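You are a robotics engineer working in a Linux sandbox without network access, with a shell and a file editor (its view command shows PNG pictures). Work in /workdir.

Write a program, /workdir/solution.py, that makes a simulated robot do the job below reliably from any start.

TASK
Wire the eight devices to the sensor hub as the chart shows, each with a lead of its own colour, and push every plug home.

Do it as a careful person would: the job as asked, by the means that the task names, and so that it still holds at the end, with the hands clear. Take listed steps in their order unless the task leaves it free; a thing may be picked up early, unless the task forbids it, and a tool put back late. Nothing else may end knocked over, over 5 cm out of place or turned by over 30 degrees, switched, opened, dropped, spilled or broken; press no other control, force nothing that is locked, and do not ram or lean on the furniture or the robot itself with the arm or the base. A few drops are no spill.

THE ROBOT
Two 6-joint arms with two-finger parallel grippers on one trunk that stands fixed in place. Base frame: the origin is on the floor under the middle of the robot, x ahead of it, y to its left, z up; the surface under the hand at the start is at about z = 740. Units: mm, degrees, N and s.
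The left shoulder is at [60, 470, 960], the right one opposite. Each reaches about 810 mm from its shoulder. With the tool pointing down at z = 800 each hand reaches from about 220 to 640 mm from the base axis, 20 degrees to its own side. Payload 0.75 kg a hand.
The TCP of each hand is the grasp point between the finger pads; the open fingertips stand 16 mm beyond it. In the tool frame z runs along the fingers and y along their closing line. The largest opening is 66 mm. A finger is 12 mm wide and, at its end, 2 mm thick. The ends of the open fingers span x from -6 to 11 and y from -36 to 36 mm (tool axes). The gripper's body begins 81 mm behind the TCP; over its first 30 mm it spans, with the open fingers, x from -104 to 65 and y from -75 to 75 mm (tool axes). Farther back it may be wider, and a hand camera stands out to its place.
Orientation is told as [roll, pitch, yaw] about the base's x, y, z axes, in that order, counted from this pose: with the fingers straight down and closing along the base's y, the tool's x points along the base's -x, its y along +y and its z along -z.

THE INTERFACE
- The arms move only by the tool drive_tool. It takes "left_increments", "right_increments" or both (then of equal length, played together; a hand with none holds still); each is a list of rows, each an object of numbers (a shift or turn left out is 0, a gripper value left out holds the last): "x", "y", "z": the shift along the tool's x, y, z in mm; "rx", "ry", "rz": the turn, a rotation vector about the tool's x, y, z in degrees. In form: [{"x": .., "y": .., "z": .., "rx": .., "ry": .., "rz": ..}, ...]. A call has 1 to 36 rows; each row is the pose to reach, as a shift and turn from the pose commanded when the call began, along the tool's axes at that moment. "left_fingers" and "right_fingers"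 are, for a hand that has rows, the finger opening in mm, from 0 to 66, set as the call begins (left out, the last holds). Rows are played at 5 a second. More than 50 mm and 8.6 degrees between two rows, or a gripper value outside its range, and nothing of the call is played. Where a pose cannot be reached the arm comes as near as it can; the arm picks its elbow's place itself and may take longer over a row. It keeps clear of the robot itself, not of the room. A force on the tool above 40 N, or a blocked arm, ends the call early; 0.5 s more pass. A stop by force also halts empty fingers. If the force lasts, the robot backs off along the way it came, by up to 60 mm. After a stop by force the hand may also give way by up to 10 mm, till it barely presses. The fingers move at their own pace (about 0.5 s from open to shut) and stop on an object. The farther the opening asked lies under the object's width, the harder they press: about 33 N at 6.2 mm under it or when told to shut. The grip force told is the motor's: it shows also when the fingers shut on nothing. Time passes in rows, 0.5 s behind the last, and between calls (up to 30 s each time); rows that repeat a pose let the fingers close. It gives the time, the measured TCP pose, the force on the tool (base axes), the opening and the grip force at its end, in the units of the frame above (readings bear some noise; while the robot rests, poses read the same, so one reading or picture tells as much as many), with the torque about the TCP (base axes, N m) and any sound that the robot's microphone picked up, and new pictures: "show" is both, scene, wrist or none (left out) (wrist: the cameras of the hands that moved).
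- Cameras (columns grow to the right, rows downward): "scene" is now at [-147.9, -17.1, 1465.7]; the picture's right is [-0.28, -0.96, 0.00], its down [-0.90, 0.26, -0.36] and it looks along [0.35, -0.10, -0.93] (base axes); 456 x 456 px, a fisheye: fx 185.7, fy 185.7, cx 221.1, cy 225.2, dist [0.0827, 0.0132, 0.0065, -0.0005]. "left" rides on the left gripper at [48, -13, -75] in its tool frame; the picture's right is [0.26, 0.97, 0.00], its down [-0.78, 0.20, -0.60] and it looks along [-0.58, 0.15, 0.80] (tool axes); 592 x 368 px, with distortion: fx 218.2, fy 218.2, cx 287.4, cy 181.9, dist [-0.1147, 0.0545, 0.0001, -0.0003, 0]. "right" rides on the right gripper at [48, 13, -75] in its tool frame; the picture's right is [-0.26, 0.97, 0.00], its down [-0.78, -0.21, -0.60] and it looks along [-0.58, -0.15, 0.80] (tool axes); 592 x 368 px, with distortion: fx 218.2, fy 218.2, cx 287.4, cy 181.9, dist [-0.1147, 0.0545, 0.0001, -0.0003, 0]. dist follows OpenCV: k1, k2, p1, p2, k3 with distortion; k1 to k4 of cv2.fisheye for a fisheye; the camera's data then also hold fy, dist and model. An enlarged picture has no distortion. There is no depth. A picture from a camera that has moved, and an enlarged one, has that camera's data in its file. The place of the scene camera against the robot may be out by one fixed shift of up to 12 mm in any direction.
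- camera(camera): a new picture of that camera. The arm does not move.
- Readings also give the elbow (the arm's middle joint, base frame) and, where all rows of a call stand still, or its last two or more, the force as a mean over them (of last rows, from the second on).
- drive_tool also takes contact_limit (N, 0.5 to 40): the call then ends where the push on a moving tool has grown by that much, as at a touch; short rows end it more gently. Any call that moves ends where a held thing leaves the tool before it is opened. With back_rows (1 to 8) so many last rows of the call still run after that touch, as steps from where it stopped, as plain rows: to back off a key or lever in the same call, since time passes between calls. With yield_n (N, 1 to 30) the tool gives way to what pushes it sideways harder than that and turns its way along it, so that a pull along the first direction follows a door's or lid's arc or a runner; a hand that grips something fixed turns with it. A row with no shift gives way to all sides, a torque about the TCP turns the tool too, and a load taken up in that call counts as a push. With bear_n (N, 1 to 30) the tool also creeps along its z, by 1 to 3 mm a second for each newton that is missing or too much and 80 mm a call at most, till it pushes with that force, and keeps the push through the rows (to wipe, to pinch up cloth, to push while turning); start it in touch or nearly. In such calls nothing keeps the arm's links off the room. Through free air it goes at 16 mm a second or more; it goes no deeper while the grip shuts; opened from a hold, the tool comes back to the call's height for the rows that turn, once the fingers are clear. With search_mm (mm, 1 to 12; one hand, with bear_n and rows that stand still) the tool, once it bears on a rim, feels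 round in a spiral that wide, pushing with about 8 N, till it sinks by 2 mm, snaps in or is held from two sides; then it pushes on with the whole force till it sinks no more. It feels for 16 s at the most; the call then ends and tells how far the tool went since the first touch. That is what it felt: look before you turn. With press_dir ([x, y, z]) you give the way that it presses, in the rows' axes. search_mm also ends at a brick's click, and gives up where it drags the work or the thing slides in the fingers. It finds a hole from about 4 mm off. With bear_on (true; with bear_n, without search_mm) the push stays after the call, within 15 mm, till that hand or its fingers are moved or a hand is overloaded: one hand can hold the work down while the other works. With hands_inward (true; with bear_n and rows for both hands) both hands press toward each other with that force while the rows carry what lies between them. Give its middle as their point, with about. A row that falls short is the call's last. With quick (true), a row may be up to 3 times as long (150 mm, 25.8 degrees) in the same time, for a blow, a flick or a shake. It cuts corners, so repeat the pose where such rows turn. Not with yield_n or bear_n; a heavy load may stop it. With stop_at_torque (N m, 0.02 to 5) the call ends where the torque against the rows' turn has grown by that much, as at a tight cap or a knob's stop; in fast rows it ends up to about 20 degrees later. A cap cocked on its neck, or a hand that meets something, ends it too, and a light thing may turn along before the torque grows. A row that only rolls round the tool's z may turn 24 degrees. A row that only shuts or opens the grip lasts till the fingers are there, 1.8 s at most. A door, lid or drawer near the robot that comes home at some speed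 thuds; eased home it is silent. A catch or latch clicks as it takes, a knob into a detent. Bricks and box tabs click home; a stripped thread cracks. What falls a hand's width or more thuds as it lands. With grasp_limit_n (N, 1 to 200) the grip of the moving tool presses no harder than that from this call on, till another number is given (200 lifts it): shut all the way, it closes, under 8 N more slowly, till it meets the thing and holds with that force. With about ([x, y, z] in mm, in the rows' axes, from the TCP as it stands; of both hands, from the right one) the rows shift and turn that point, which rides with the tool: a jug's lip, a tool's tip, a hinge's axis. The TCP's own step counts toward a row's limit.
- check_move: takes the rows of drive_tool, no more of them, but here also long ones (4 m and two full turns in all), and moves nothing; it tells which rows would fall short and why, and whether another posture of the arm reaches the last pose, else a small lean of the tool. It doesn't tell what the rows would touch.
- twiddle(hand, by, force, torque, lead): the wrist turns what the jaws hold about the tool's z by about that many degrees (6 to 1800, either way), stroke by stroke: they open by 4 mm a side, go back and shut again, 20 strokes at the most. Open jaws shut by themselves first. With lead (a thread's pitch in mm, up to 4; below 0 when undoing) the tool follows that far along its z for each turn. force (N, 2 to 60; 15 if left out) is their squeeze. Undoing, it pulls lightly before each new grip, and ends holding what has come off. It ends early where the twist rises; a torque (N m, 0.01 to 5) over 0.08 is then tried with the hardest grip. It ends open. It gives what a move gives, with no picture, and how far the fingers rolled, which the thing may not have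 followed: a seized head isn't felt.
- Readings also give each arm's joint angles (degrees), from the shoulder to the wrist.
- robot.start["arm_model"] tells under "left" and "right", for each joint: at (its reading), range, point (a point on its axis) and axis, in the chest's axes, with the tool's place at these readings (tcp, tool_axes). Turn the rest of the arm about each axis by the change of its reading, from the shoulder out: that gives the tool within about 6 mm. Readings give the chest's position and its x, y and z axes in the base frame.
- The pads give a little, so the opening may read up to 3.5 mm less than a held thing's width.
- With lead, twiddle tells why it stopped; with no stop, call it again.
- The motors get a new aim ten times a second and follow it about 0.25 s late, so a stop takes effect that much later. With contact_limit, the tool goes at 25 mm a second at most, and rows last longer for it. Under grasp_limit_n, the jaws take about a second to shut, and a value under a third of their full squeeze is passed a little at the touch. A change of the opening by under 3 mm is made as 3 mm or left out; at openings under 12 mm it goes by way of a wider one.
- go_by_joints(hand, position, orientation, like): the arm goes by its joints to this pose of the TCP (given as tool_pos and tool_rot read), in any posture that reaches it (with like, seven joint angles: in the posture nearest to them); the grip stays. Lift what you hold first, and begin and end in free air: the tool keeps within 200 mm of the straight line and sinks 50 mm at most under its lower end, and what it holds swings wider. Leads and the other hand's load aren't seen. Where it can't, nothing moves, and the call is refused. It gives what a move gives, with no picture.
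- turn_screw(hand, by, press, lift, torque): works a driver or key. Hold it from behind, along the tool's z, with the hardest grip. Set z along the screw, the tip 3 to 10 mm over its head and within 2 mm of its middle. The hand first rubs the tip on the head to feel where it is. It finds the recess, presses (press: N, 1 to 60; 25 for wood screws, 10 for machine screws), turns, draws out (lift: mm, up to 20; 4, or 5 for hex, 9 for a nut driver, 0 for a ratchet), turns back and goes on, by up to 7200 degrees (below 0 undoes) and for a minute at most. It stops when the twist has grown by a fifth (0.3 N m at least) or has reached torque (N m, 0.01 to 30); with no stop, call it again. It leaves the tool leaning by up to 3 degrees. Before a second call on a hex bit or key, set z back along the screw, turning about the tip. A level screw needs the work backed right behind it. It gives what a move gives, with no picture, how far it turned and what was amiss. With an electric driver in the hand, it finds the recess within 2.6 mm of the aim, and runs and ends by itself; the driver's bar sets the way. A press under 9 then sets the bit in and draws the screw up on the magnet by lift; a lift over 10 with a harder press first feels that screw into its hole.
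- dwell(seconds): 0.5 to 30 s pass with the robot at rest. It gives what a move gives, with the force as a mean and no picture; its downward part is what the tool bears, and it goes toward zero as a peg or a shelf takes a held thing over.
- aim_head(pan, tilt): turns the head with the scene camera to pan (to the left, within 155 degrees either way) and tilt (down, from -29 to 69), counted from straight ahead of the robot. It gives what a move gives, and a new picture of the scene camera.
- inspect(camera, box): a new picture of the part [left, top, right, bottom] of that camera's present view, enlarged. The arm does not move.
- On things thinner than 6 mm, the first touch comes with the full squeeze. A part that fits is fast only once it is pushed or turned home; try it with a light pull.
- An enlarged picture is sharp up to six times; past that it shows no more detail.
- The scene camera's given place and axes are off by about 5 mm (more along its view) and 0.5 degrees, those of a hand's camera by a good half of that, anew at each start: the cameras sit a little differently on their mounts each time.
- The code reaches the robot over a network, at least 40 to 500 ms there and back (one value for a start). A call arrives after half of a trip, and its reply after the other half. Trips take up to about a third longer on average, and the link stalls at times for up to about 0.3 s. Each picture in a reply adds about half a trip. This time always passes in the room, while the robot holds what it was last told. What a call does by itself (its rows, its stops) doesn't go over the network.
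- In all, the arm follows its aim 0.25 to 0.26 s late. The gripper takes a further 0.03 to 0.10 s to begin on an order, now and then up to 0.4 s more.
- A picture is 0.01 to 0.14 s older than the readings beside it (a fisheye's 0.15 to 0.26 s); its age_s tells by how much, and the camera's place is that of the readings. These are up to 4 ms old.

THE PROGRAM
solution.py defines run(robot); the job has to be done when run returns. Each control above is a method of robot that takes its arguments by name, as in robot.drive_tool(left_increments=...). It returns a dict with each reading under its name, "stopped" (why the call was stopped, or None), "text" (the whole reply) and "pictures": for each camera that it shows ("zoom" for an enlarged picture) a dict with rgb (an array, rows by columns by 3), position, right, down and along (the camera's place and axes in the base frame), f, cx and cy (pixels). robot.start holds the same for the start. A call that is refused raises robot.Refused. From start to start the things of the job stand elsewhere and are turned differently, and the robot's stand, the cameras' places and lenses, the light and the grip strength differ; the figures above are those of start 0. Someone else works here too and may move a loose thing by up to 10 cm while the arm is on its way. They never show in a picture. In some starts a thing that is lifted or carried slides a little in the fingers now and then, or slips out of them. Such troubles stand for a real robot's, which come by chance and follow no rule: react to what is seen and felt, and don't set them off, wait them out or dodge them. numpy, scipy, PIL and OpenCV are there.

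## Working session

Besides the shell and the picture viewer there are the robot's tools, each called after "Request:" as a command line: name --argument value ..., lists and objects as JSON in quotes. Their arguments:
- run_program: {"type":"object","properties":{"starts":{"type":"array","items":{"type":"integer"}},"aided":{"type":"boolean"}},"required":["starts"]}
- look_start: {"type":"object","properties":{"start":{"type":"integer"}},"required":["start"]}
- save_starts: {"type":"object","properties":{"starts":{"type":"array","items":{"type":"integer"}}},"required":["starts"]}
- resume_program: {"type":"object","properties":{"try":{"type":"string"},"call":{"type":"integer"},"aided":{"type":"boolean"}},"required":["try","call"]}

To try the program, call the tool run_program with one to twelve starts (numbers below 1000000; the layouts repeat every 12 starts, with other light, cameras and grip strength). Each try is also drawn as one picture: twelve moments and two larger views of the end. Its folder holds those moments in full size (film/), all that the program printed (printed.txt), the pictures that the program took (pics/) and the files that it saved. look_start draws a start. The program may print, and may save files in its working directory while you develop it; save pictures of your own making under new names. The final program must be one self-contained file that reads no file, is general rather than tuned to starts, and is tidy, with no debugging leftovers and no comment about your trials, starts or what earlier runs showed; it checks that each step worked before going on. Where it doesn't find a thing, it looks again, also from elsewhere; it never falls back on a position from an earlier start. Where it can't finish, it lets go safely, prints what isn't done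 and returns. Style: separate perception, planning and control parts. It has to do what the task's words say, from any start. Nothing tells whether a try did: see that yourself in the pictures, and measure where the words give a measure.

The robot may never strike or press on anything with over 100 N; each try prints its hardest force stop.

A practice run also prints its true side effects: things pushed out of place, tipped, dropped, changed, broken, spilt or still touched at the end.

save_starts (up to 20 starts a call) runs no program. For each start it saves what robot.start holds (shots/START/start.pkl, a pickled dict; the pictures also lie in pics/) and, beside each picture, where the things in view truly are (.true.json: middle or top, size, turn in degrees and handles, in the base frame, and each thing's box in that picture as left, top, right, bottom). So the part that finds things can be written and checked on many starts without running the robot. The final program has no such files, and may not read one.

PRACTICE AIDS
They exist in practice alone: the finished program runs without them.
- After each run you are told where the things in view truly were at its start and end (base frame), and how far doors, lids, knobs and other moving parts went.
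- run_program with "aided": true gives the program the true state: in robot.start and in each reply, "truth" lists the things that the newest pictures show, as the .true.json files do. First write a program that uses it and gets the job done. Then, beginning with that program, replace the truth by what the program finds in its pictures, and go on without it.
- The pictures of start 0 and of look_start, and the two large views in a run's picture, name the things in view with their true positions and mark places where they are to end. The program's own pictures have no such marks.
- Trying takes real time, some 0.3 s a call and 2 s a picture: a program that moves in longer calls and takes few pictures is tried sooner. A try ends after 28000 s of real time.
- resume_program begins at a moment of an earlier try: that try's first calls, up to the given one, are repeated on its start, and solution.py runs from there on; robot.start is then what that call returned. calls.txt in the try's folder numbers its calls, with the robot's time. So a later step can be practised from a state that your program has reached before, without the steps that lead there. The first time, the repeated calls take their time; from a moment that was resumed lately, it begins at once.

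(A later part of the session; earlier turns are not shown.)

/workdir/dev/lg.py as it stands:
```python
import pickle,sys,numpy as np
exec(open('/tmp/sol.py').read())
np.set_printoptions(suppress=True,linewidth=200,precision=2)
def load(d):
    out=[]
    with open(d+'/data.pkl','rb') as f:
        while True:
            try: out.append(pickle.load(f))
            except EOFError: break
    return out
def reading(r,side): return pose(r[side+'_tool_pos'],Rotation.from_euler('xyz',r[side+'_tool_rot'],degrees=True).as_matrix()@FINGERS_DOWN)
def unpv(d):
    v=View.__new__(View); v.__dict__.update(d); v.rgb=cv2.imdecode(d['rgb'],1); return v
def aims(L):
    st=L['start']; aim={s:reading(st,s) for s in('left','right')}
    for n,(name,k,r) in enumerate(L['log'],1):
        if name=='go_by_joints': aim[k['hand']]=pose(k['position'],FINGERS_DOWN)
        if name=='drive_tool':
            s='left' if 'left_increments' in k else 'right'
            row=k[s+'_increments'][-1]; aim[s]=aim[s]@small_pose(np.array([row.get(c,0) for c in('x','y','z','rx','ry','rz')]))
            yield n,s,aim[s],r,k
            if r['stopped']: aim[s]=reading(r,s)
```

```bash
cd /workdir; cat > /tmp/p.py <<'E'
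import re,sys,numpy as np
for s in sys.argv[2:]:
    txt=open(f'runs/{sys.argv[1]}_start{s}/out.txt').read().split('\n'); line=''; rows=[]; print('==',s)
    for l in txt:
        m=re.search(r'STEP (\d) (\w+) .* -> (\S+).* lean (\d+) roll (\S+)',l)
        if m: side,sock=m[2],m[3]
        if ' hole ' in l or 'STEP' in l:
            if line and (len(line)>int(95) or 'SNAP' not in line) and line.count('|')>1: print(line)
            line=''; t0=None
        if 'snap' in l: sn=True
        if ' press ' in l:
            v=[float(x) for x in re.findall(r'-?\d+\.\d*',l.split('tip')[1])]; tip=np.array(v[:3])-(0,float(sock),42); F=v[3:6]
            if t0 is None: t0=tip; line='%s %s %s (%.1f %.1f %.1f)'%(l.split()[0],side[0],sock[:-2],*tip); sn=False
            else: line+=' |%4.1f %4.1f %4.1f F%d,%d'%(tip[0],*(tip-t0)[1:],F[1],F[2])+(' SNAP' if sn else '')
    if line: print(line)
E
python /tmp/p.py 018 26 27 28 30 31 32 | cut -c1-200
```

```text
== 26
252 l 195 (5.7 1.7 -0.2) | 7.3  0.2  0.4 F1,0 | 8.3  0.3  0.4 F3,-1 |11.2  0.5  0.8 F3,-1 |12.7  0.7  0.8 F6,0 SNAP
322 r 54 (4.1 -0.3 0.6) | 6.8 -0.4  0.2 F-8,0 | 7.7 -0.1  0.1 F-8,0 | 8.1 -0.0  0.1 F-11,1 |11.9 -0.5  0.8 F-6,-1 SNAP
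362 r -126 (6.8 -0.3 0.3) | 8.5 -0.2  0.0 F-1,2 | 9.0 -0.3  0.0 F-1,2 |13.0 -0.6  0.3 F-2,-1 SNAP
409 l -18 (5.5 1.6 -1.0) | 7.6  0.3 -0.1 F8,1 | 8.1 -0.0 -0.3 F13,1 | 8.5 -0.1 -0.2 F14,1 |12.1  0.4  0.7 F7,-1 SNAP
480 r -335 (5.1 0.8 1.6) | 7.7 -0.6  0.6 F1,2 | 8.1 -0.5  0.3 F-2,1 | 8.5 -0.5  0.3 F-2,2 | 8.8 -0.7  0.1 F-1,1 | 9.0 -0.7  0.1 F-1,2 | 9.3 -0.7  0.1 F0,1
492 r -335 (10.5 -1.0 6.5) |10.7  0.1 -0.5 F-1,2 |10.7  0.1 -0.5 F0,1 |11.0  0.5 -0.7 F0,3 |11.1  0.5 -0.8 F0,3 |11.2  0.6 -0.8 F0,3 |11.3  0.7 -0.8 F1,3
505 r -335 (6.7 0.5 1.1) | 9.3 -0.2 -0.0 F0,1 |10.3 -0.3 -0.1 F-3,4 |10.5 -0.4 -0.1 F0,4 |10.7 -0.3 -0.2 F-1,3 |11.0 -0.4 -0.2 F0,3 |12.2 -0.2 -0.2 F0,2
517 r -335 (9.9 -1.0 6.2) |10.1 -0.0 -0.2 F0,0 |10.4  0.0 -0.4 F-2,2 |10.5  0.2 -0.5 F-1,2 |10.6  0.1 -0.4 F-2,2 |10.7  0.1 -0.4 F0,3 |10.9  0.2 -0.1 F-1,2
536 r -335 (6.9 0.7 1.4) | 8.5 -0.3  0.2 F0,2 | 9.5  0.0 -0.1 F-1,3 |10.3 -0.1 -0.1 F0,4 |13.8 -0.5  0.6 F0,3 SNAP
748 r -126 (5.8 -0.1 0.9) | 7.0 -0.3 -0.1 F-5,-1 | 8.3 -0.3 -0.2 F-7,0 |12.3 -0.7  0.2 F-6,0 SNAP
811 r -405 (5.8 1.2 1.1) | 8.3 -0.6  0.4 F1,1 | 9.0 -0.6  0.2 F0,2 | 9.3 -0.6  0.2 F0,3 | 9.5 -0.9  0.0 F0,2 | 9.9 -0.9 -0.0 F0,2 |10.3 -1.1  0.2 F-2,3
824 r -405 (7.0 1.0 2.9) | 8.7  0.0 -0.0 F0,0 | 9.3 -0.2 -0.2 F0,0 | 9.9 -0.1 -0.3 F-2,3 |10.2 -0.1 -0.3 F0,1 |10.5 -0.1 -0.2 F-2,3 |10.7 -0.2 -0.2 F0,2
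836 r -405 (6.7 1.2 3.5) | 7.1 -0.0 -0.1 F0,0 | 8.2  0.1  0.1 F-1,0 | 8.7 -0.0  0.1 F-1,0 | 9.6  0.0  0.1 F0,2 |10.0  0.1  0.1 F-1,2 |10.2 -0.0 -0.1 F0,3
867 r -405 (4.4 0.7 1.2) | 5.9  0.1  0.5 F0,-1 | 7.2 -0.2  1.0 F0,0 | 7.6 -0.3  0.9 F0,0 | 7.9 -0.1  0.9 F0,-1 | 8.4 -0.2  1.0 F1,1 | 8.9 -0.3  0.9 F0,1
879 r -405 (6.6 0.4 1.5) | 8.7  0.0 -0.1 F1,0 |10.2 -0.1 -0.0 F0,5 |10.7 -0.0 -0.1 F0,3 |12.0  0.2  0.0 F0,0 |14.0 -0.1  0.7 F0,-2 SNAP
== 27
248 r -195 (6.1 -0.3 0.7) | 7.2 -0.4 -0.0 F-4,0 | 7.6 -0.6  0.1 F-1,0 | 8.4 -0.7 -0.0 F-1,0 |11.9 -0.5  0.4 F0,-3 SNAP
324 r -265 (5.8 -0.9 0.6) | 6.4 -0.2  0.2 F-1,0 | 7.6 -0.4  0.2 F0,1 | 8.1 -0.6  0.2 F0,0 |12.1 -0.7  1.3 F0,-1 SNAP
420 l 265 (4.4 0.1 -0.3) | 6.0  0.5  0.2 F0,0 | 7.2  0.3  0.2 F3,0 | 8.0  0.3  0.1 F3,1 |11.8  0.6  0.4 F0,-2 SNAP
467 r -335 (6.6 -0.1 0.3) | 8.2 -0.3 -0.1 F-1,4 | 8.6 -0.3 -0.0 F-1,3 |12.2 -0.4  0.1 F-1,-1 SNAP
534 r -90 (3.6 -0.3 0.1) | 6.8 -0.1 -0.1 F-5,-1 | 8.2 -0.2 -0.4 F-4,2 |12.2 -0.6 -0.0 F-2,0 SNAP
657 l 405 (4.6 0.3 0.2) | 6.3  0.1  0.3 F0,0 | 7.4  0.1  0.1 F2,1 | 8.1  0.3 -0.1 F0,2 |11.1 -0.1  0.4 F0,-2 SNAP
732 r -335 (5.7 -0.4 0.2) | 6.9 -0.0 -0.0 F0,-1 | 7.4 -0.2  0.0 F1,0 | 8.2 -0.4 -0.2 F0,1 |11.8 -0.4  1.3 F0,-1 SNAP
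756 r -405 (4.8 0.0 0.3) | 7.5  0.0 -0.1 F2,0 | 8.7 -0.1 -0.2 F0,1 | 9.1  0.0 -0.2 F0,1 |12.2 -0.0  0.2 F0,-3 SNAP
== 28
550 r -335 (5.7 0.4 0.5) | 7.0  0.2 -0.1 F0,0 | 8.1  0.1 -0.2 F0,0 |10.3  0.1  0.1 F0,-1 |12.8  0.1  0.2 F0,0 SNAP
574 r -90 (6.5 0.3 -0.2) | 7.9  0.3  0.0 F-6,1 | 8.4  0.4  0.0 F-8,1 |12.4  0.4  0.1 F-2,-1 SNAP
643 l 405 (5.0 1.0 1.0) | 6.6  0.2  0.0 F0,0 | 7.5  0.1  0.1 F0,-2 | 8.2  0.0  0.0 F1,-1 |11.0  0.3  0.2 F0,-2 |12.8  0.5  0.4 F1,0 SNAP
== 30
363 r -195 (4.4 -0.3 1.1) | 5.6 -0.5  0.1 F0,-2 | 7.2 -0.6  0.0 F-2,-3 | 8.1 -0.5  0.1 F0,-3 | 8.5 -0.7  0.1 F-2,-1 |12.3 -0.8  0.5 F0,-4 SNAP
689 r -405 (6.5 0.2 0.3) | 7.9  0.1  0.1 F-1,0 | 8.9  0.5 -0.0 F1,0 | 9.4  0.5 -0.1 F0,2 |13.1  0.2  0.1 F0,-2 SNAP
737 l 405 (5.2 0.4 0.3) | 8.1  0.1 -0.3 F0,3 |12.1 -0.1  0.0 F0,0 SNAP
== 31
299 r -195 (5.5 0.8 0.8) | 7.2  0.2 -0.1 F-4,0 | 8.3  0.3 -0.2 F-5,1 |12.1  0.2  0.2 F-2,-2 SNAP
596 r -405 (5.4 1.0 0.5) | 6.4  0.1  0.0 F2,0 | 7.8  0.0  0.0 F0,1 | 8.3 -0.0 -0.1 F1,0 |11.7  0.2  0.3 F1,-3 SNAP
659 l 405 (4.7 0.9 0.5) | 6.1  0.5  0.2 F-1,0 | 7.2  0.3  0.2 F2,0 | 7.8  0.6  0.3 F1,1 | 8.3  0.6  0.3 F0,0 |10.3  0.4  0.3 F-1,0 |12.3  0.5  0.8 F0,0 SNAP
== 32
234 r -195 (5.8 -0.2 -0.0) | 7.6 -0.3  0.1 F-3,2 |10.2 -0.6  0.3 F-2,0 |12.2 -0.5  0.0 F-4,2 SNAP
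258 r 54 (5.6 -0.2 0.7) | 7.3 -0.4 -0.1 F-9,2 | 8.1 -0.5  0.1 F-10,3 | 8.4 -0.6  0.1 F-10,2 |12.0 -0.3  0.6 F-12,-1 SNAP
392 r -54 (6.4 -0.5 0.5) | 7.5 -0.5 -0.1 F-7,1 | 8.2 -0.6 -0.2 F-7,3 |12.1 -0.7 -0.1 F-4,-1 SNAP
455 l 18 (5.0 1.4 0.6) | 6.2  0.5  0.4 F5,3 | 7.8  0.6  0.6 F10,3 | 8.8  0.6  0.6 F12,2 |10.3  0.4  0.7 F15,1 SNAP
525 l 405 (5.4 0.9 -0.0) | 6.6  0.2  0.4 F0,-1 | 7.7  0.4  0.5 F1,0 | 8.2  0.4  0.2 F0,3 |12.0  1.0  1.9 F0,0 SNAP
695 r -405 (4.5 -0.6 -0.4) | 6.6 -0.2  0.4 F0,0 | 7.5 -0.0  0.1 F1,0 |11.5 -0.2  1.3 F1,0 SNAP
```

```bash
cd /workdir; sed -n 40,80p dev/d4.py; python - <<'E'
exec(open('dev/lg.py').read())
import os
if not os.path.exists('/tmp/poses.pkl'): os.system('python dev/d4.py >/dev/null')
P=pickle.load(open('/tmp/poses.pkl','rb'))
for s,n,sd,T,pen,F,stp in P:
    if T[0,3]>-32 and 45<T[2,3]<65 and abs(T[1,3])>180 and -F[0]>22 and s in (26,27):
        print(s,n,sd[0],T[:3,3].round(0),'lean %.0f'%np.degrees(np.arctan2(T[0,2],-T[2,2])),{k:np.round(v,0).tolist() for k,v in pen.items() if k in('front','fingers')},F)
E
```

```text
for s,n,sd,T,P,F,stp in out:
    worst=max(max(v) for v in P.values())
    if worst>-6 or (stp and 'force' in stp): print(s,n,sd[0],T[:3,3].round(),'h%4.0f'%heading_of(-T[:3,0]),' '.join('%s %.0f/%.0f'%(k[:3],*v) for k,v in P.items()),F.round(),'STOP' if stp else '')
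26 254 l [-28. 196.  54.] lean 24 {'front': [-42.0, -4.0], 'fingers': [-16.0, -28.0]} [-23.1   3.7  -1.4]
26 255 l [-26. 196.  55.] lean 24 {'front': [-43.0, -5.0], 'fingers': [-13.0, -25.0]} [-24.4   3.9  -1.9]
26 256 l [-24. 196.  54.] lean 24 {'front': [-42.0, -4.0], 'fingers': [-12.0, -24.0]} [-33.2   6.6  -0.3]
26 300 r [ -25. -196.   54.] lean 23 {'front': [-43.0, -4.0], 'fingers': [-13.0, -25.0]} [-25.6  -5.5   2.7]
26 387 r [ -26. -266.   53.] lean 24 {'front': [-41.0, -3.0], 'fingers': [-13.0, -25.0]} [-27.7  -3.4   3. ]
26 435 l [-27. 266.  54.] lean 24 {'front': [-42.0, -4.0], 'fingers': [-15.0, -27.0]} [-27.1   3.2  -0.9]
26 436 l [-24. 266.  54.] lean 24 {'front': [-42.0, -4.0], 'fingers': [-11.0, -23.0]} [-24.4   2.   -1.3]
26 482 r [ -27. -335.   55.] lean 24 {'front': [-43.0, -5.0], 'fingers': [-14.0, -26.0]} [-25.2  -2.7   1.9]
26 483 r [ -27. -335.   55.] lean 24 {'front': [-43.0, -5.0], 'fingers': [-14.0, -26.0]} [-26.6  -2.3   2.5]
26 484 r [ -26. -335.   55.] lean 24 {'front': [-43.0, -5.0], 'fingers': [-14.0, -26.0]} [-31.4  -1.2   1.3]
26 485 r [ -26. -335.   56.] lean 24 {'front': [-44.0, -6.0], 'fingers': [-13.0, -25.0]} [-34.3  -1.5   2. ]
26 486 r [ -26. -335.   56.] lean 24 {'front': [-44.0, -5.0], 'fingers': [-13.0, -25.0]} [-30.7  -0.7   1.9]
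26 493 r [ -30. -339.   61.] lean 15 {'front': [-48.0, -2.0], 'fingers': [-16.0, -27.0]} [-24.6  -1.1   2. ]
26 494 r [ -30. -339.   61.] lean 15 {'front': [-48.0, -2.0], 'fingers': [-16.0, -27.0]} [-26.5  -0.9   1.8]
26 495 r [ -30. -339.   61.] lean 15 {'front': [-48.0, -2.0], 'fingers': [-15.0, -27.0]} [-30.7  -0.9   3.5]
26 496 r [ -30. -338.   60.] lean 15 {'front': [-47.0, -1.0], 'fingers': [-15.0, -27.0]} [-27.1   0.6   3.8]
26 497 r [ -30. -338.   61.] lean 15 {'front': [-48.0, -1.0], 'fingers': [-15.0, -27.0]} [-27.    0.4   3.6]
26 498 r [ -30. -338.   61.] lean 15 {'front': [-48.0, -1.0], 'fingers': [-15.0, -27.0]} [-27.4   1.4   3.7]
26 507 r [ -26. -335.   56.] lean 25 {'front': [-44.0, -7.0], 'fingers': [-13.0, -25.0]} [-27.3  -3.    4.3]
26 508 r [ -26. -335.   55.] lean 25 {'front': [-43.0, -6.0], 'fingers': [-13.0, -25.0]} [-27.2  -0.5   4.7]
26 509 r [ -26. -336.   55.] lean 25 {'front': [-44.0, -6.0], 'fingers': [-13.0, -25.0]} [-33.2  -1.3   3. ]
26 510 r [ -25. -335.   56.] lean 25 {'front': [-44.0, -7.0], 'fingers': [-12.0, -24.0]} [-29.8   0.    3.8]
26 511 r [ -24. -335.   56.] lean 25 {'front': [-44.0, -7.0], 'fingers': [-11.0, -23.0]} [-27.3  -0.1   2.6]
26 518 r [ -32. -339.   63.] lean 16 {'front': [-50.0, -5.0], 'fingers': [-19.0, -30.0]} [-23.3  -0.8   0.8]
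26 519 r [ -32. -339.   63.] lean 16 {'front': [-50.0, -4.0], 'fingers': [-18.0, -30.0]} [-28.8  -2.5   2.3]
26 521 r [ -31. -339.   63.] lean 16 {'front': [-50.0, -5.0], 'fingers': [-18.0, -29.0]} [-33.4  -2.4   2.6]
26 522 r [ -31. -339.   63.] lean 16 {'front': [-50.0, -5.0], 'fingers': [-18.0, -29.0]} [-28.4   0.2   3.6]
26 523 r [ -32. -339.   63.] lean 16 {'front': [-50.0, -5.0], 'fingers': [-18.0, -30.0]} [-35.4  -1.1   2.7]
26 539 r [ -29. -335.   57.] lean 32 {'front': [-44.0, -14.0], 'fingers': [-15.0, -27.0]} [-24.   -0.7   4.9]
26 594 l [-29. 336.  53.] lean 25 {'front': [-41.0, -5.0], 'fingers': [-16.0, -28.0]} [-22.9   2.4   1.9]
26 596 l [-23. 336.  54.] lean 25 {'front': [-42.0, -4.0], 'fingers': [-11.0, -23.0]} [-25.8   1.7  -2. ]
26 655 l [-28. 405.  54.] lean 24 {'front': [-43.0, -4.0], 'fingers': [-15.0, -27.0]} [-23.7  -0.4   1.8]
26 789 r [ -26. -265.   54.] lean 24 {'front': [-42.0, -4.0], 'fingers': [-14.0, -26.0]} [-24.   -2.6   2.3]
26 813 r [ -26. -404.   54.] lean 26 {'front': [-42.0, -5.0], 'fingers': [-13.0, -25.0]} [-26.8  -0.2   2.3]
26 814 r [ -25. -405.   53.] lean 26 {'front': [-41.0, -4.0], 'fingers': [-12.0, -24.0]} [-26.6   0.7   3.4]
26 815 r [ -25. -405.   53.] lean 26 {'front': [-41.0, -5.0], 'fingers': [-12.0, -24.0]} [-30.3  -0.3   2.7]
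26 816 r [ -25. -405.   53.] lean 26 {'front': [-41.0, -4.0], 'fingers': [-12.0, -24.0]} [-30.4   0.7   2.6]
26 817 r [ -25. -405.   53.] lean 26 {'front': [-41.0, -4.0], 'fingers': [-12.0, -24.0]} [-32.6  -2.1   3.2]
26 826 r [ -26. -405.   54.] lean 27 {'front': [-42.0, -8.0], 'fingers': [-13.0, -25.0]} [-25.5   0.5   0.8]
26 827 r [ -26. -404.   54.] lean 27 {'front': [-42.0, -7.0], 'fingers': [-13.0, -25.0]} [-27.3  -2.2   3.6]
26 828 r [ -25. -405.   54.] lean 27 {'front': [-42.0, -7.0], 'fingers': [-12.0, -24.0]} [-30.7  -0.4   1.1]
26 829 r [ -25. -405.   53.] lean 27 {'front': [-41.0, -7.0], 'fingers': [-12.0, -24.0]} [-31.3  -2.6   3.5]
26 830 r [ -25. -405.   53.] lean 27 {'front': [-41.0, -6.0], 'fingers': [-12.0, -24.0]} [-31.5   0.7   2.4]
26 839 r [ -28. -405.   53.] lean 28 {'front': [-41.0, -9.0], 'fingers': [-14.0, -26.0]} [-25.1  -1.    0.6]
26 841 r [ -26. -405.   54.] lean 28 {'front': [-42.0, -9.0], 'fingers': [-13.0, -25.0]} [-26.9  -1.8   2.7]
26 842 r [ -26. -405.   54.] lean 28 {'front': [-42.0, -9.0], 'fingers': [-13.0, -25.0]} [-34.7  -0.9   3.3]
26 871 r [ -27. -405.   55.] lean 23 {'front': [-43.0, -4.0], 'fingers': [-15.0, -27.0]} [-29.1   0.1  -1.3]
26 872 r [ -26. -405.   55.] lean 23 {'front': [-43.0, -4.0], 'fingers': [-14.0, -26.0]} [-27.2   1.2   1.3]
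26 873 r [ -26. -405.   56.] lean 23 {'front': [-44.0, -5.0], 'fingers': [-13.0, -25.0]} [-32.2   0.9   1.5]
26 881 r [ -27. -405.   54.] lean 26 {'front': [-42.0, -6.0], 'fingers': [-14.0, -26.0]} [-24.5  -0.1   5. ]
26 882 r [ -26. -405.   54.] lean 26 {'front': [-42.0, -6.0], 'fingers': [-13.0, -25.0]} [-28.1  -0.6   3.5]
26 883 r [ -24. -405.   54.] lean 27 {'front': [-42.0, -6.0], 'fingers': [-11.0, -23.0]} [-24.4   0.2  -0.2]
26 884 r [ -23. -405.   55.] lean 27 {'front': [-43.0, -6.0], 'fingers': [-10.0, -22.0]} [-27.5   0.4  -2.3]
27 251 r [ -26. -197.   54.] lean 23 {'front': [-42.0, -3.0], 'fingers': [-14.0, -26.0]} [-23.7  -1.9   0.3]
27 422 l [-27. 266.  52.] lean 25 {'front': [-41.0, -3.0], 'fingers': [-14.0, -26.0]} [-23.2   3.4   0.6]
27 423 l [-27. 266.  52.] lean 24 {'front': [-40.0, -3.0], 'fingers': [-14.0, -26.0]} [-26.7   3.6   1.5]
27 424 l [-22. 266.  53.] lean 25 {'front': [-41.0, -3.0], 'fingers': [-10.0, -22.0]} [-22.8  -0.2  -2.8]
27 469 r [ -26. -336.   54.] lean 24 {'front': [-42.0, -4.0], 'fingers': [-14.0, -26.0]} [-25.8  -1.3   3.5]
27 512 l [-26. 336.  52.] lean 25 {'front': [-40.0, -3.0], 'fingers': [-14.0, -26.0]} [-23.3   3.9   4.4]
27 659 l [-27. 406.  53.] lean 24 {'front': [-42.0, -4.0], 'fingers': [-14.0, -26.0]} [-23.4   2.2   1.6]
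27 660 l [-26. 406.  54.] lean 24 {'front': [-42.0, -4.0], 'fingers': [-13.0, -25.0]} [-23.3   0.6   2.3]
27 758 r [ -24. -405.   55.] lean 21 {'front': [-43.0, -0.0], 'fingers': [-13.0, -25.0]} [-23.7  -0.2   1. ]
27 759 r [ -24. -405.   55.] lean 21 {'front': [-43.0, 0.0], 'fingers': [-12.0, -24.0]} [-27.7   0.7   1.2]
```

```bash
cd /workdir; ls runs/018_start26 runs/018_start26/film; head -c 600 runs/018_start26/calls.txt; grep -n -E "^(48[0-6]|81[1-7]) " runs/018_start26/out.txt | cut -c1-150
```

```text
runs/018_start26:
calls.txt
data.pkl
film
film.png
out.txt
pics
printed.txt
solution.py

runs/018_start26/film:
00_0s.png
01_34s.png
02_83s.png
03_122s.png
04_212s.png
05_301s.png
06_469s.png
07_664s.png
08_817s.png
09_962s.png
10_1187s.png
11_1362s.png
1 2.2 s drive_tool
2 3.0 s go_by_joints
3 5.4 s drive_tool
4 6.3 s go_by_joints
5 7.6 s aim_head
6 7.9 s inspect
7 8.1 s inspect
8 8.3 s inspect
9 8.5 s inspect
10 9.1 s inspect
11 9.4 s inspect
12 12.5 s drive_tool
13 12.6 s camera
14 15.4 s drive_tool
15 15.6 s camera
16 18.3 s drive_tool
17 18.4 s camera
18 21.1 s drive_tool
19 21.2 s camera
20 24.5 s drive_tool
21 24.7 s camera
22 27.6 s drive_tool
23 27.7 s camera
24 30.9 s drive_tool
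25 31.0 s camera
26 34.2 s drive_tool
27 34.3 s camera
28 37.8 s drive_tool
29 40.5 s drive_tool
30 40.6 s camera
31 43.2 s drive_tool
32 43.3 s camera
33 4383:480 754s     press 9 tip [   5.07 -334.23   43.58] F [-13.3   1.    0.2] lead 23
384:481 755s     press 14 tip [   7.69 -334.83   44.13] F [-15.1   1.1   2. ] lead 29
385:482 756s     press 17.5 tip [   8.06 -334.69   43.87] F [-25.2  -2.7   1.9] lead 36
386:483 757s     press 20 tip [   8.46 -334.73   43.87] F [-26.6  -2.3   2.5] lead 39
387:484 758s     press 22.5 tip [   8.84 -334.96   43.71] F [-31.4  -1.2   1.3] lead 43
388:485 760s     press 25 tip [   9.01 -334.96   43.65] F [-34.3  -1.5   2. ] lead 47
389:486 761s     press 27 tip [   9.3  -334.9    43.65] F [-30.7  -0.7   1.9] lead 50
682:811 1253s     press 9 tip [   5.76 -403.8    43.08] F [-14.2   0.7   1.9] lead 22
683:812 1255s     press 14 tip [   8.29 -404.36   43.5 ] F [-19.    1.    1.5] lead 28
684:813 1256s     press 17.5 tip [   9.03 -404.41   43.32] F [-26.8  -0.2   2.3] lead 34
685:814 1257s     press 20 tip [   9.33 -404.42   43.31] F [-26.6   0.7   3.4] lead 38
686:815 1258s     press 22.5 tip [   9.53 -404.67   43.11] F [-30.3  -0.3   2.7] lead 42
687:816 1260s     press 25 tip [   9.9  -404.71   43.06] F [-30.4   0.7   2.6] lead 45
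688:817 1261s     press 27 tip [  10.32 -404.85   43.3 ] F [-32.6  -2.1   3.2] lead 47
```

```bash
cd /workdir; cat > /tmp/p2.py <<'E'
import re,sys,numpy as np
np.set_printoptions(suppress=True,linewidth=200,precision=1)
for s in sys.argv[2:]:
    txt=open(f'runs/{sys.argv[1]}_start{s}/out.txt').read().split('\n'); R={'left':[],'right':[]}; mv=[]
    for l in txt:
        m=re.search(r'STEP (\d) (\w+) .* -> (\S+).* spot (\S+) lean (\d+) roll (\S+)',l)
        if m: side,lean,spot=m[2],int(m[5]),int(m[4]); mv=[]; st=1
        if ' move ' in l:
            v=[float(x) for x in re.findall(r'-?\d+\.\d*',l)]; mv.append(v)
        if 'width' in l and len(mv)>=4: R[side].append((lean,mv[1][5],mv[2][5],mv[3][5],mv[1][8],mv[2][8],mv[3][8]))
    for sd,r in R.items():
        r=np.array(r)
        for nm,k in (('lo',r[:,0]<15),('hi',r[:,0]>=15)):
            if k.any(): print(s,sd[0],nm,k.sum(),'miss',np.median(r[k,1:4],0),'min',r[k,1:4].min(0),'Fz',np.median(r[k,4:],0),'max',r[k,4:].max(0))
E
python /tmp/p2.py 018 26 27 28 30 31 32
```

```text
26 l lo 5 miss [ 0.6  0.1 -1.9] min [-0.8 -1.4 -3.5] Fz [3.4 3.2 9.2] max [ 4.4  4.1 14.4]
26 l hi 11 miss [-0.1  0.2 -0.8] min [-1.5 -2.2 -1.4] Fz [3.7 4.3 5.9] max [ 4.3  5.3 10.2]
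26 r lo 10 miss [-0.1  0.  -0.1] min [-1.6 -2.1 -1.5] Fz [3.5 4.  5.6] max [ 4.7  4.7 12.7]
26 r hi 11 miss [-0.3 -0.1  0.1] min [-1.5 -0.6 -0.3] Fz [4.4 4.3 5.2] max [5.2 5.  8. ]
27 l lo 4 miss [ 0.3 -0.2 -0.6] min [-0.1 -1.2 -1. ] Fz [3.6 3.4 4.7] max [4.4 3.7 5.5]
27 l hi 12 miss [0.7 0.2 0.3] min [-1.2 -2.  -3.1] Fz [3.8 3.8 4.5] max [4.8 6.5 6.2]
27 r lo 7 miss [1.2 0.  0.1] min [-0.2 -0.9 -1.2] Fz [3.9 3.5 6.3] max [4.5 4.8 7.4]
27 r hi 10 miss [-0.3 -0.5 -0.2] min [-2.2 -1.6 -1.9] Fz [3.6 4.4 5. ] max [4.7 5.3 5.4]
28 l lo 8 miss [ 0.1  0.2 -0.4] min [-1.3 -0.5 -2.1] Fz [3.5 3.6 6.2] max [4.7 4.3 9.2]
28 l hi 6 miss [-0.3  0.  -0.2] min [-0.8 -1.1 -1.1] Fz [3.8 4.  6. ] max [4.6 5.2 8.4]
28 r lo 2 miss [-0.1  0.  -0.3] min [-1.  -0.8 -0.6] Fz [2.8 3.  4.4] max [2.9 3.3 6.1]
28 r hi 11 miss [0.6 0.3 0.1] min [-0.5 -0.3 -0.6] Fz [3.8 3.9 4.3] max [4.6 5.1 5.2]
30 l lo 11 miss [-0.2 -0.1 -0.7] min [-2.2 -2.2 -2.3] Fz [3.4 3.4 6.2] max [4.  4.3 9.5]
30 l hi 8 miss [-0.7 -0.2 -0.6] min [-2.6 -1.  -0.8] Fz [4.2 3.7 5.8] max [5.  5.4 7.2]
30 r lo 6 miss [-0.4 -0.3 -0.3] min [-2.6 -1.2 -1.3] Fz [3.6 3.9 4.2] max [4.3 4.7 8.1]
30 r hi 10 miss [-0.1 -0.3 -0.3] min [-1.5 -2.  -1.6] Fz [3.5 4.7 4.6] max [4.8 5.4 5. ]
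31 l lo 4 miss [-1.1 -0.2 -0.7] min [-1.5 -1.2 -2. ] Fz [3.  3.6 5.5] max [3.3 4.4 7.3]
31 l hi 11 miss [-0.1  0.1 -0.5] min [-1.9 -1.1 -1. ] Fz [3.7 3.7 4.8] max [ 4.6  5.2 10.5]
31 r lo 8 miss [ 0.3  0.1 -0.5] min [-0.5 -0.5 -1.7] Fz [3.7 3.5 5.3] max [ 4.2  4.6 12.5]
31 r hi 8 miss [-0.7 -0.3 -0.6] min [-1.2 -1.  -1.1] Fz [4.2 4.  4.8] max [5.  5.6 7.1]
32 l lo 6 miss [-0.3 -0.4 -0.1] min [-1.3 -1.6 -0.8] Fz [3.4 4.  3.6] max [4.3 4.7 4.6]
32 l hi 8 miss [-0.2  0.2 -0. ] min [-0.7 -0.6 -1.5] Fz [4.1 4.1 4.2] max [5.7 4.6 7.4]
32 r lo 1 miss [ 2.5  0.8 -0.5] min [ 2.5  0.8 -0.5] Fz [3.6 4.2 6.3] max [3.6 4.2 6.3]
32 r hi 12 miss [0.  0.1 0.2] min [-1.  -0.8 -0.6] Fz [3.6 4.3 4.4] max [4.9 5.3 5.6]
```

```bash
cd /workdir; for d in runs/01[5-8]_start*; do echo "$d pops $(grep -c 'heard.*pop' $d/out.txt) out $(grep -c 'come out' $d/printed.txt) | $(grep -o "heard: [a-z, ]*" $d/out.txt | sort | uniq -c | tr -s ' ' | tr '\n' ';') $(tail -1 $d/printed.txt | cut -c1-40)"; done; cat dev/d1.py
```

```text
runs/015_start13 pops  out 0 |  1798062015.8327293 1798062064.5328686
runs/015_start14 pops  out 0 |  1798062015.996443 1798062066.7806838
runs/015_start15 pops  out 0 |  1798062015.631114 1798062066.4909072
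runs/015_start16 pops  out 0 |  1798062013.7227817 1798062064.9678695
runs/016_start17 pops 0 out 0 |  
runs/017_start18 pops 2 out 0 |  2 heard: pop; 3 heard: snap; Not done: the grey lead from device 7 fr
runs/017_start19 pops 0 out 0 |  6 heard: snap; <run_path>.Stopped: the left arm was sto
runs/017_start20 pops 0 out 0 |  9 heard: snap; <run_path>.Stopped: the left arm was sto
runs/017_start21 pops 0 out 0 |  1 heard: snap; <run_path>.Stopped: the right arm was st
runs/017_start22 pops 1 out 0 |  1 heard: pop; 14 heard: snap; Not done: the grey lead from device 2 fr
runs/017_start23 pops 1 out 0 |  1 heard: pop; 13 heard: snap; Not done: the grey lead from device 2 fr
runs/017_start24 pops 1 out 0 |  1 heard: pop; 12 heard: snap; Not done: the grey lead from device 7 fr
runs/017_start25 pops 2 out 0 |  2 heard: pop; 14 heard: snap; Not done: the grey lead from device 7 fr
runs/018_start26 pops 2 out 2 |  2 heard: pop; 18 heard: snap; 8 of 8 devices are wired.
runs/018_start27 pops 1 out 1 |  1 heard: pop; 17 heard: snap; 8 of 8 devices are wired.
runs/018_start28 pops 0 out 0 |  14 heard: snap; 7 of 8 devices are wired.
runs/018_start29 pops 2 out 2 |  2 heard: pop; 7 heard: snap; 2 heard: thud; 2 of 8 devices are wired.
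runs/018_start30 pops 0 out 0 |  16 heard: snap; 1 heard: thud; 8 of 8 devices are wired.
runs/018_start31 pops 0 out 0 |  16 heard: snap; 8 of 8 devices are wired.
runs/018_start32 pops 0 out 0 |  16 heard: snap; 8 of 8 devices are wired.
runs/018_start33 pops 0 out 0 |  8 heard: snap; 4 of 8 devices are wired.
exec(open('dev/lg.py').read())
# d1.py dir n[:k],...: close views with result (red) and guess (green), larger
E=load(sys.argv[1]); ims=[]
for a in sys.argv[2].split(','):
    n,*k=map(int,a.split(':')); k=k[0] if k else -1
    e=[e for e in E if e['tag']=='fit' and e['n']==n][k]; v=unpv(e['view']); im=np.clip(255*(v.rgb[...,::-1]/255.)**.7,0,255).astype(np.uint8).copy()
    for p in PlugContour.project(Plug(*e['result'][:2]),v)[0][::2]: cv2.circle(im,(int(p[0]),int(p[1])),1,(0,0,255),-1)
    f=500/max(im.shape); im=cv2.resize(im,None,fx=f,fy=f,interpolation=cv2.INTER_AREA); o=np.zeros((500,500,3),np.uint8); o[:im.shape[0],:im.shape[1]]=im
    cv2.putText(o,'%s s%.2f z%.0f'%(a,e['result'][2],e['result'][0][2]),(3,15),0,.5,(0,255,0)); ims.append(o)
while len(ims)%3: ims.append(ims[0]*0)
cv2.imwrite('/tmp/m.png',np.vstack([np.hstack(ims[i:i+3]) for i in range(0,len(ims),3)]))grep: runs/015_start13/out.txt: No such file or directory
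grep: runs/015_start13/out.txt: No such file or directory
grep: runs/015_start14/out.txt: No such file or directory
grep: runs/015_start14/out.txt: No such file or directory
grep: runs/015_start15/out.txt: No such file or directory
grep: runs/015_start15/out.txt: No such file or directory
grep: runs/015_start16/out.txt: No such file or directory
grep: runs/015_start16/out.txt: No such file or directory
```

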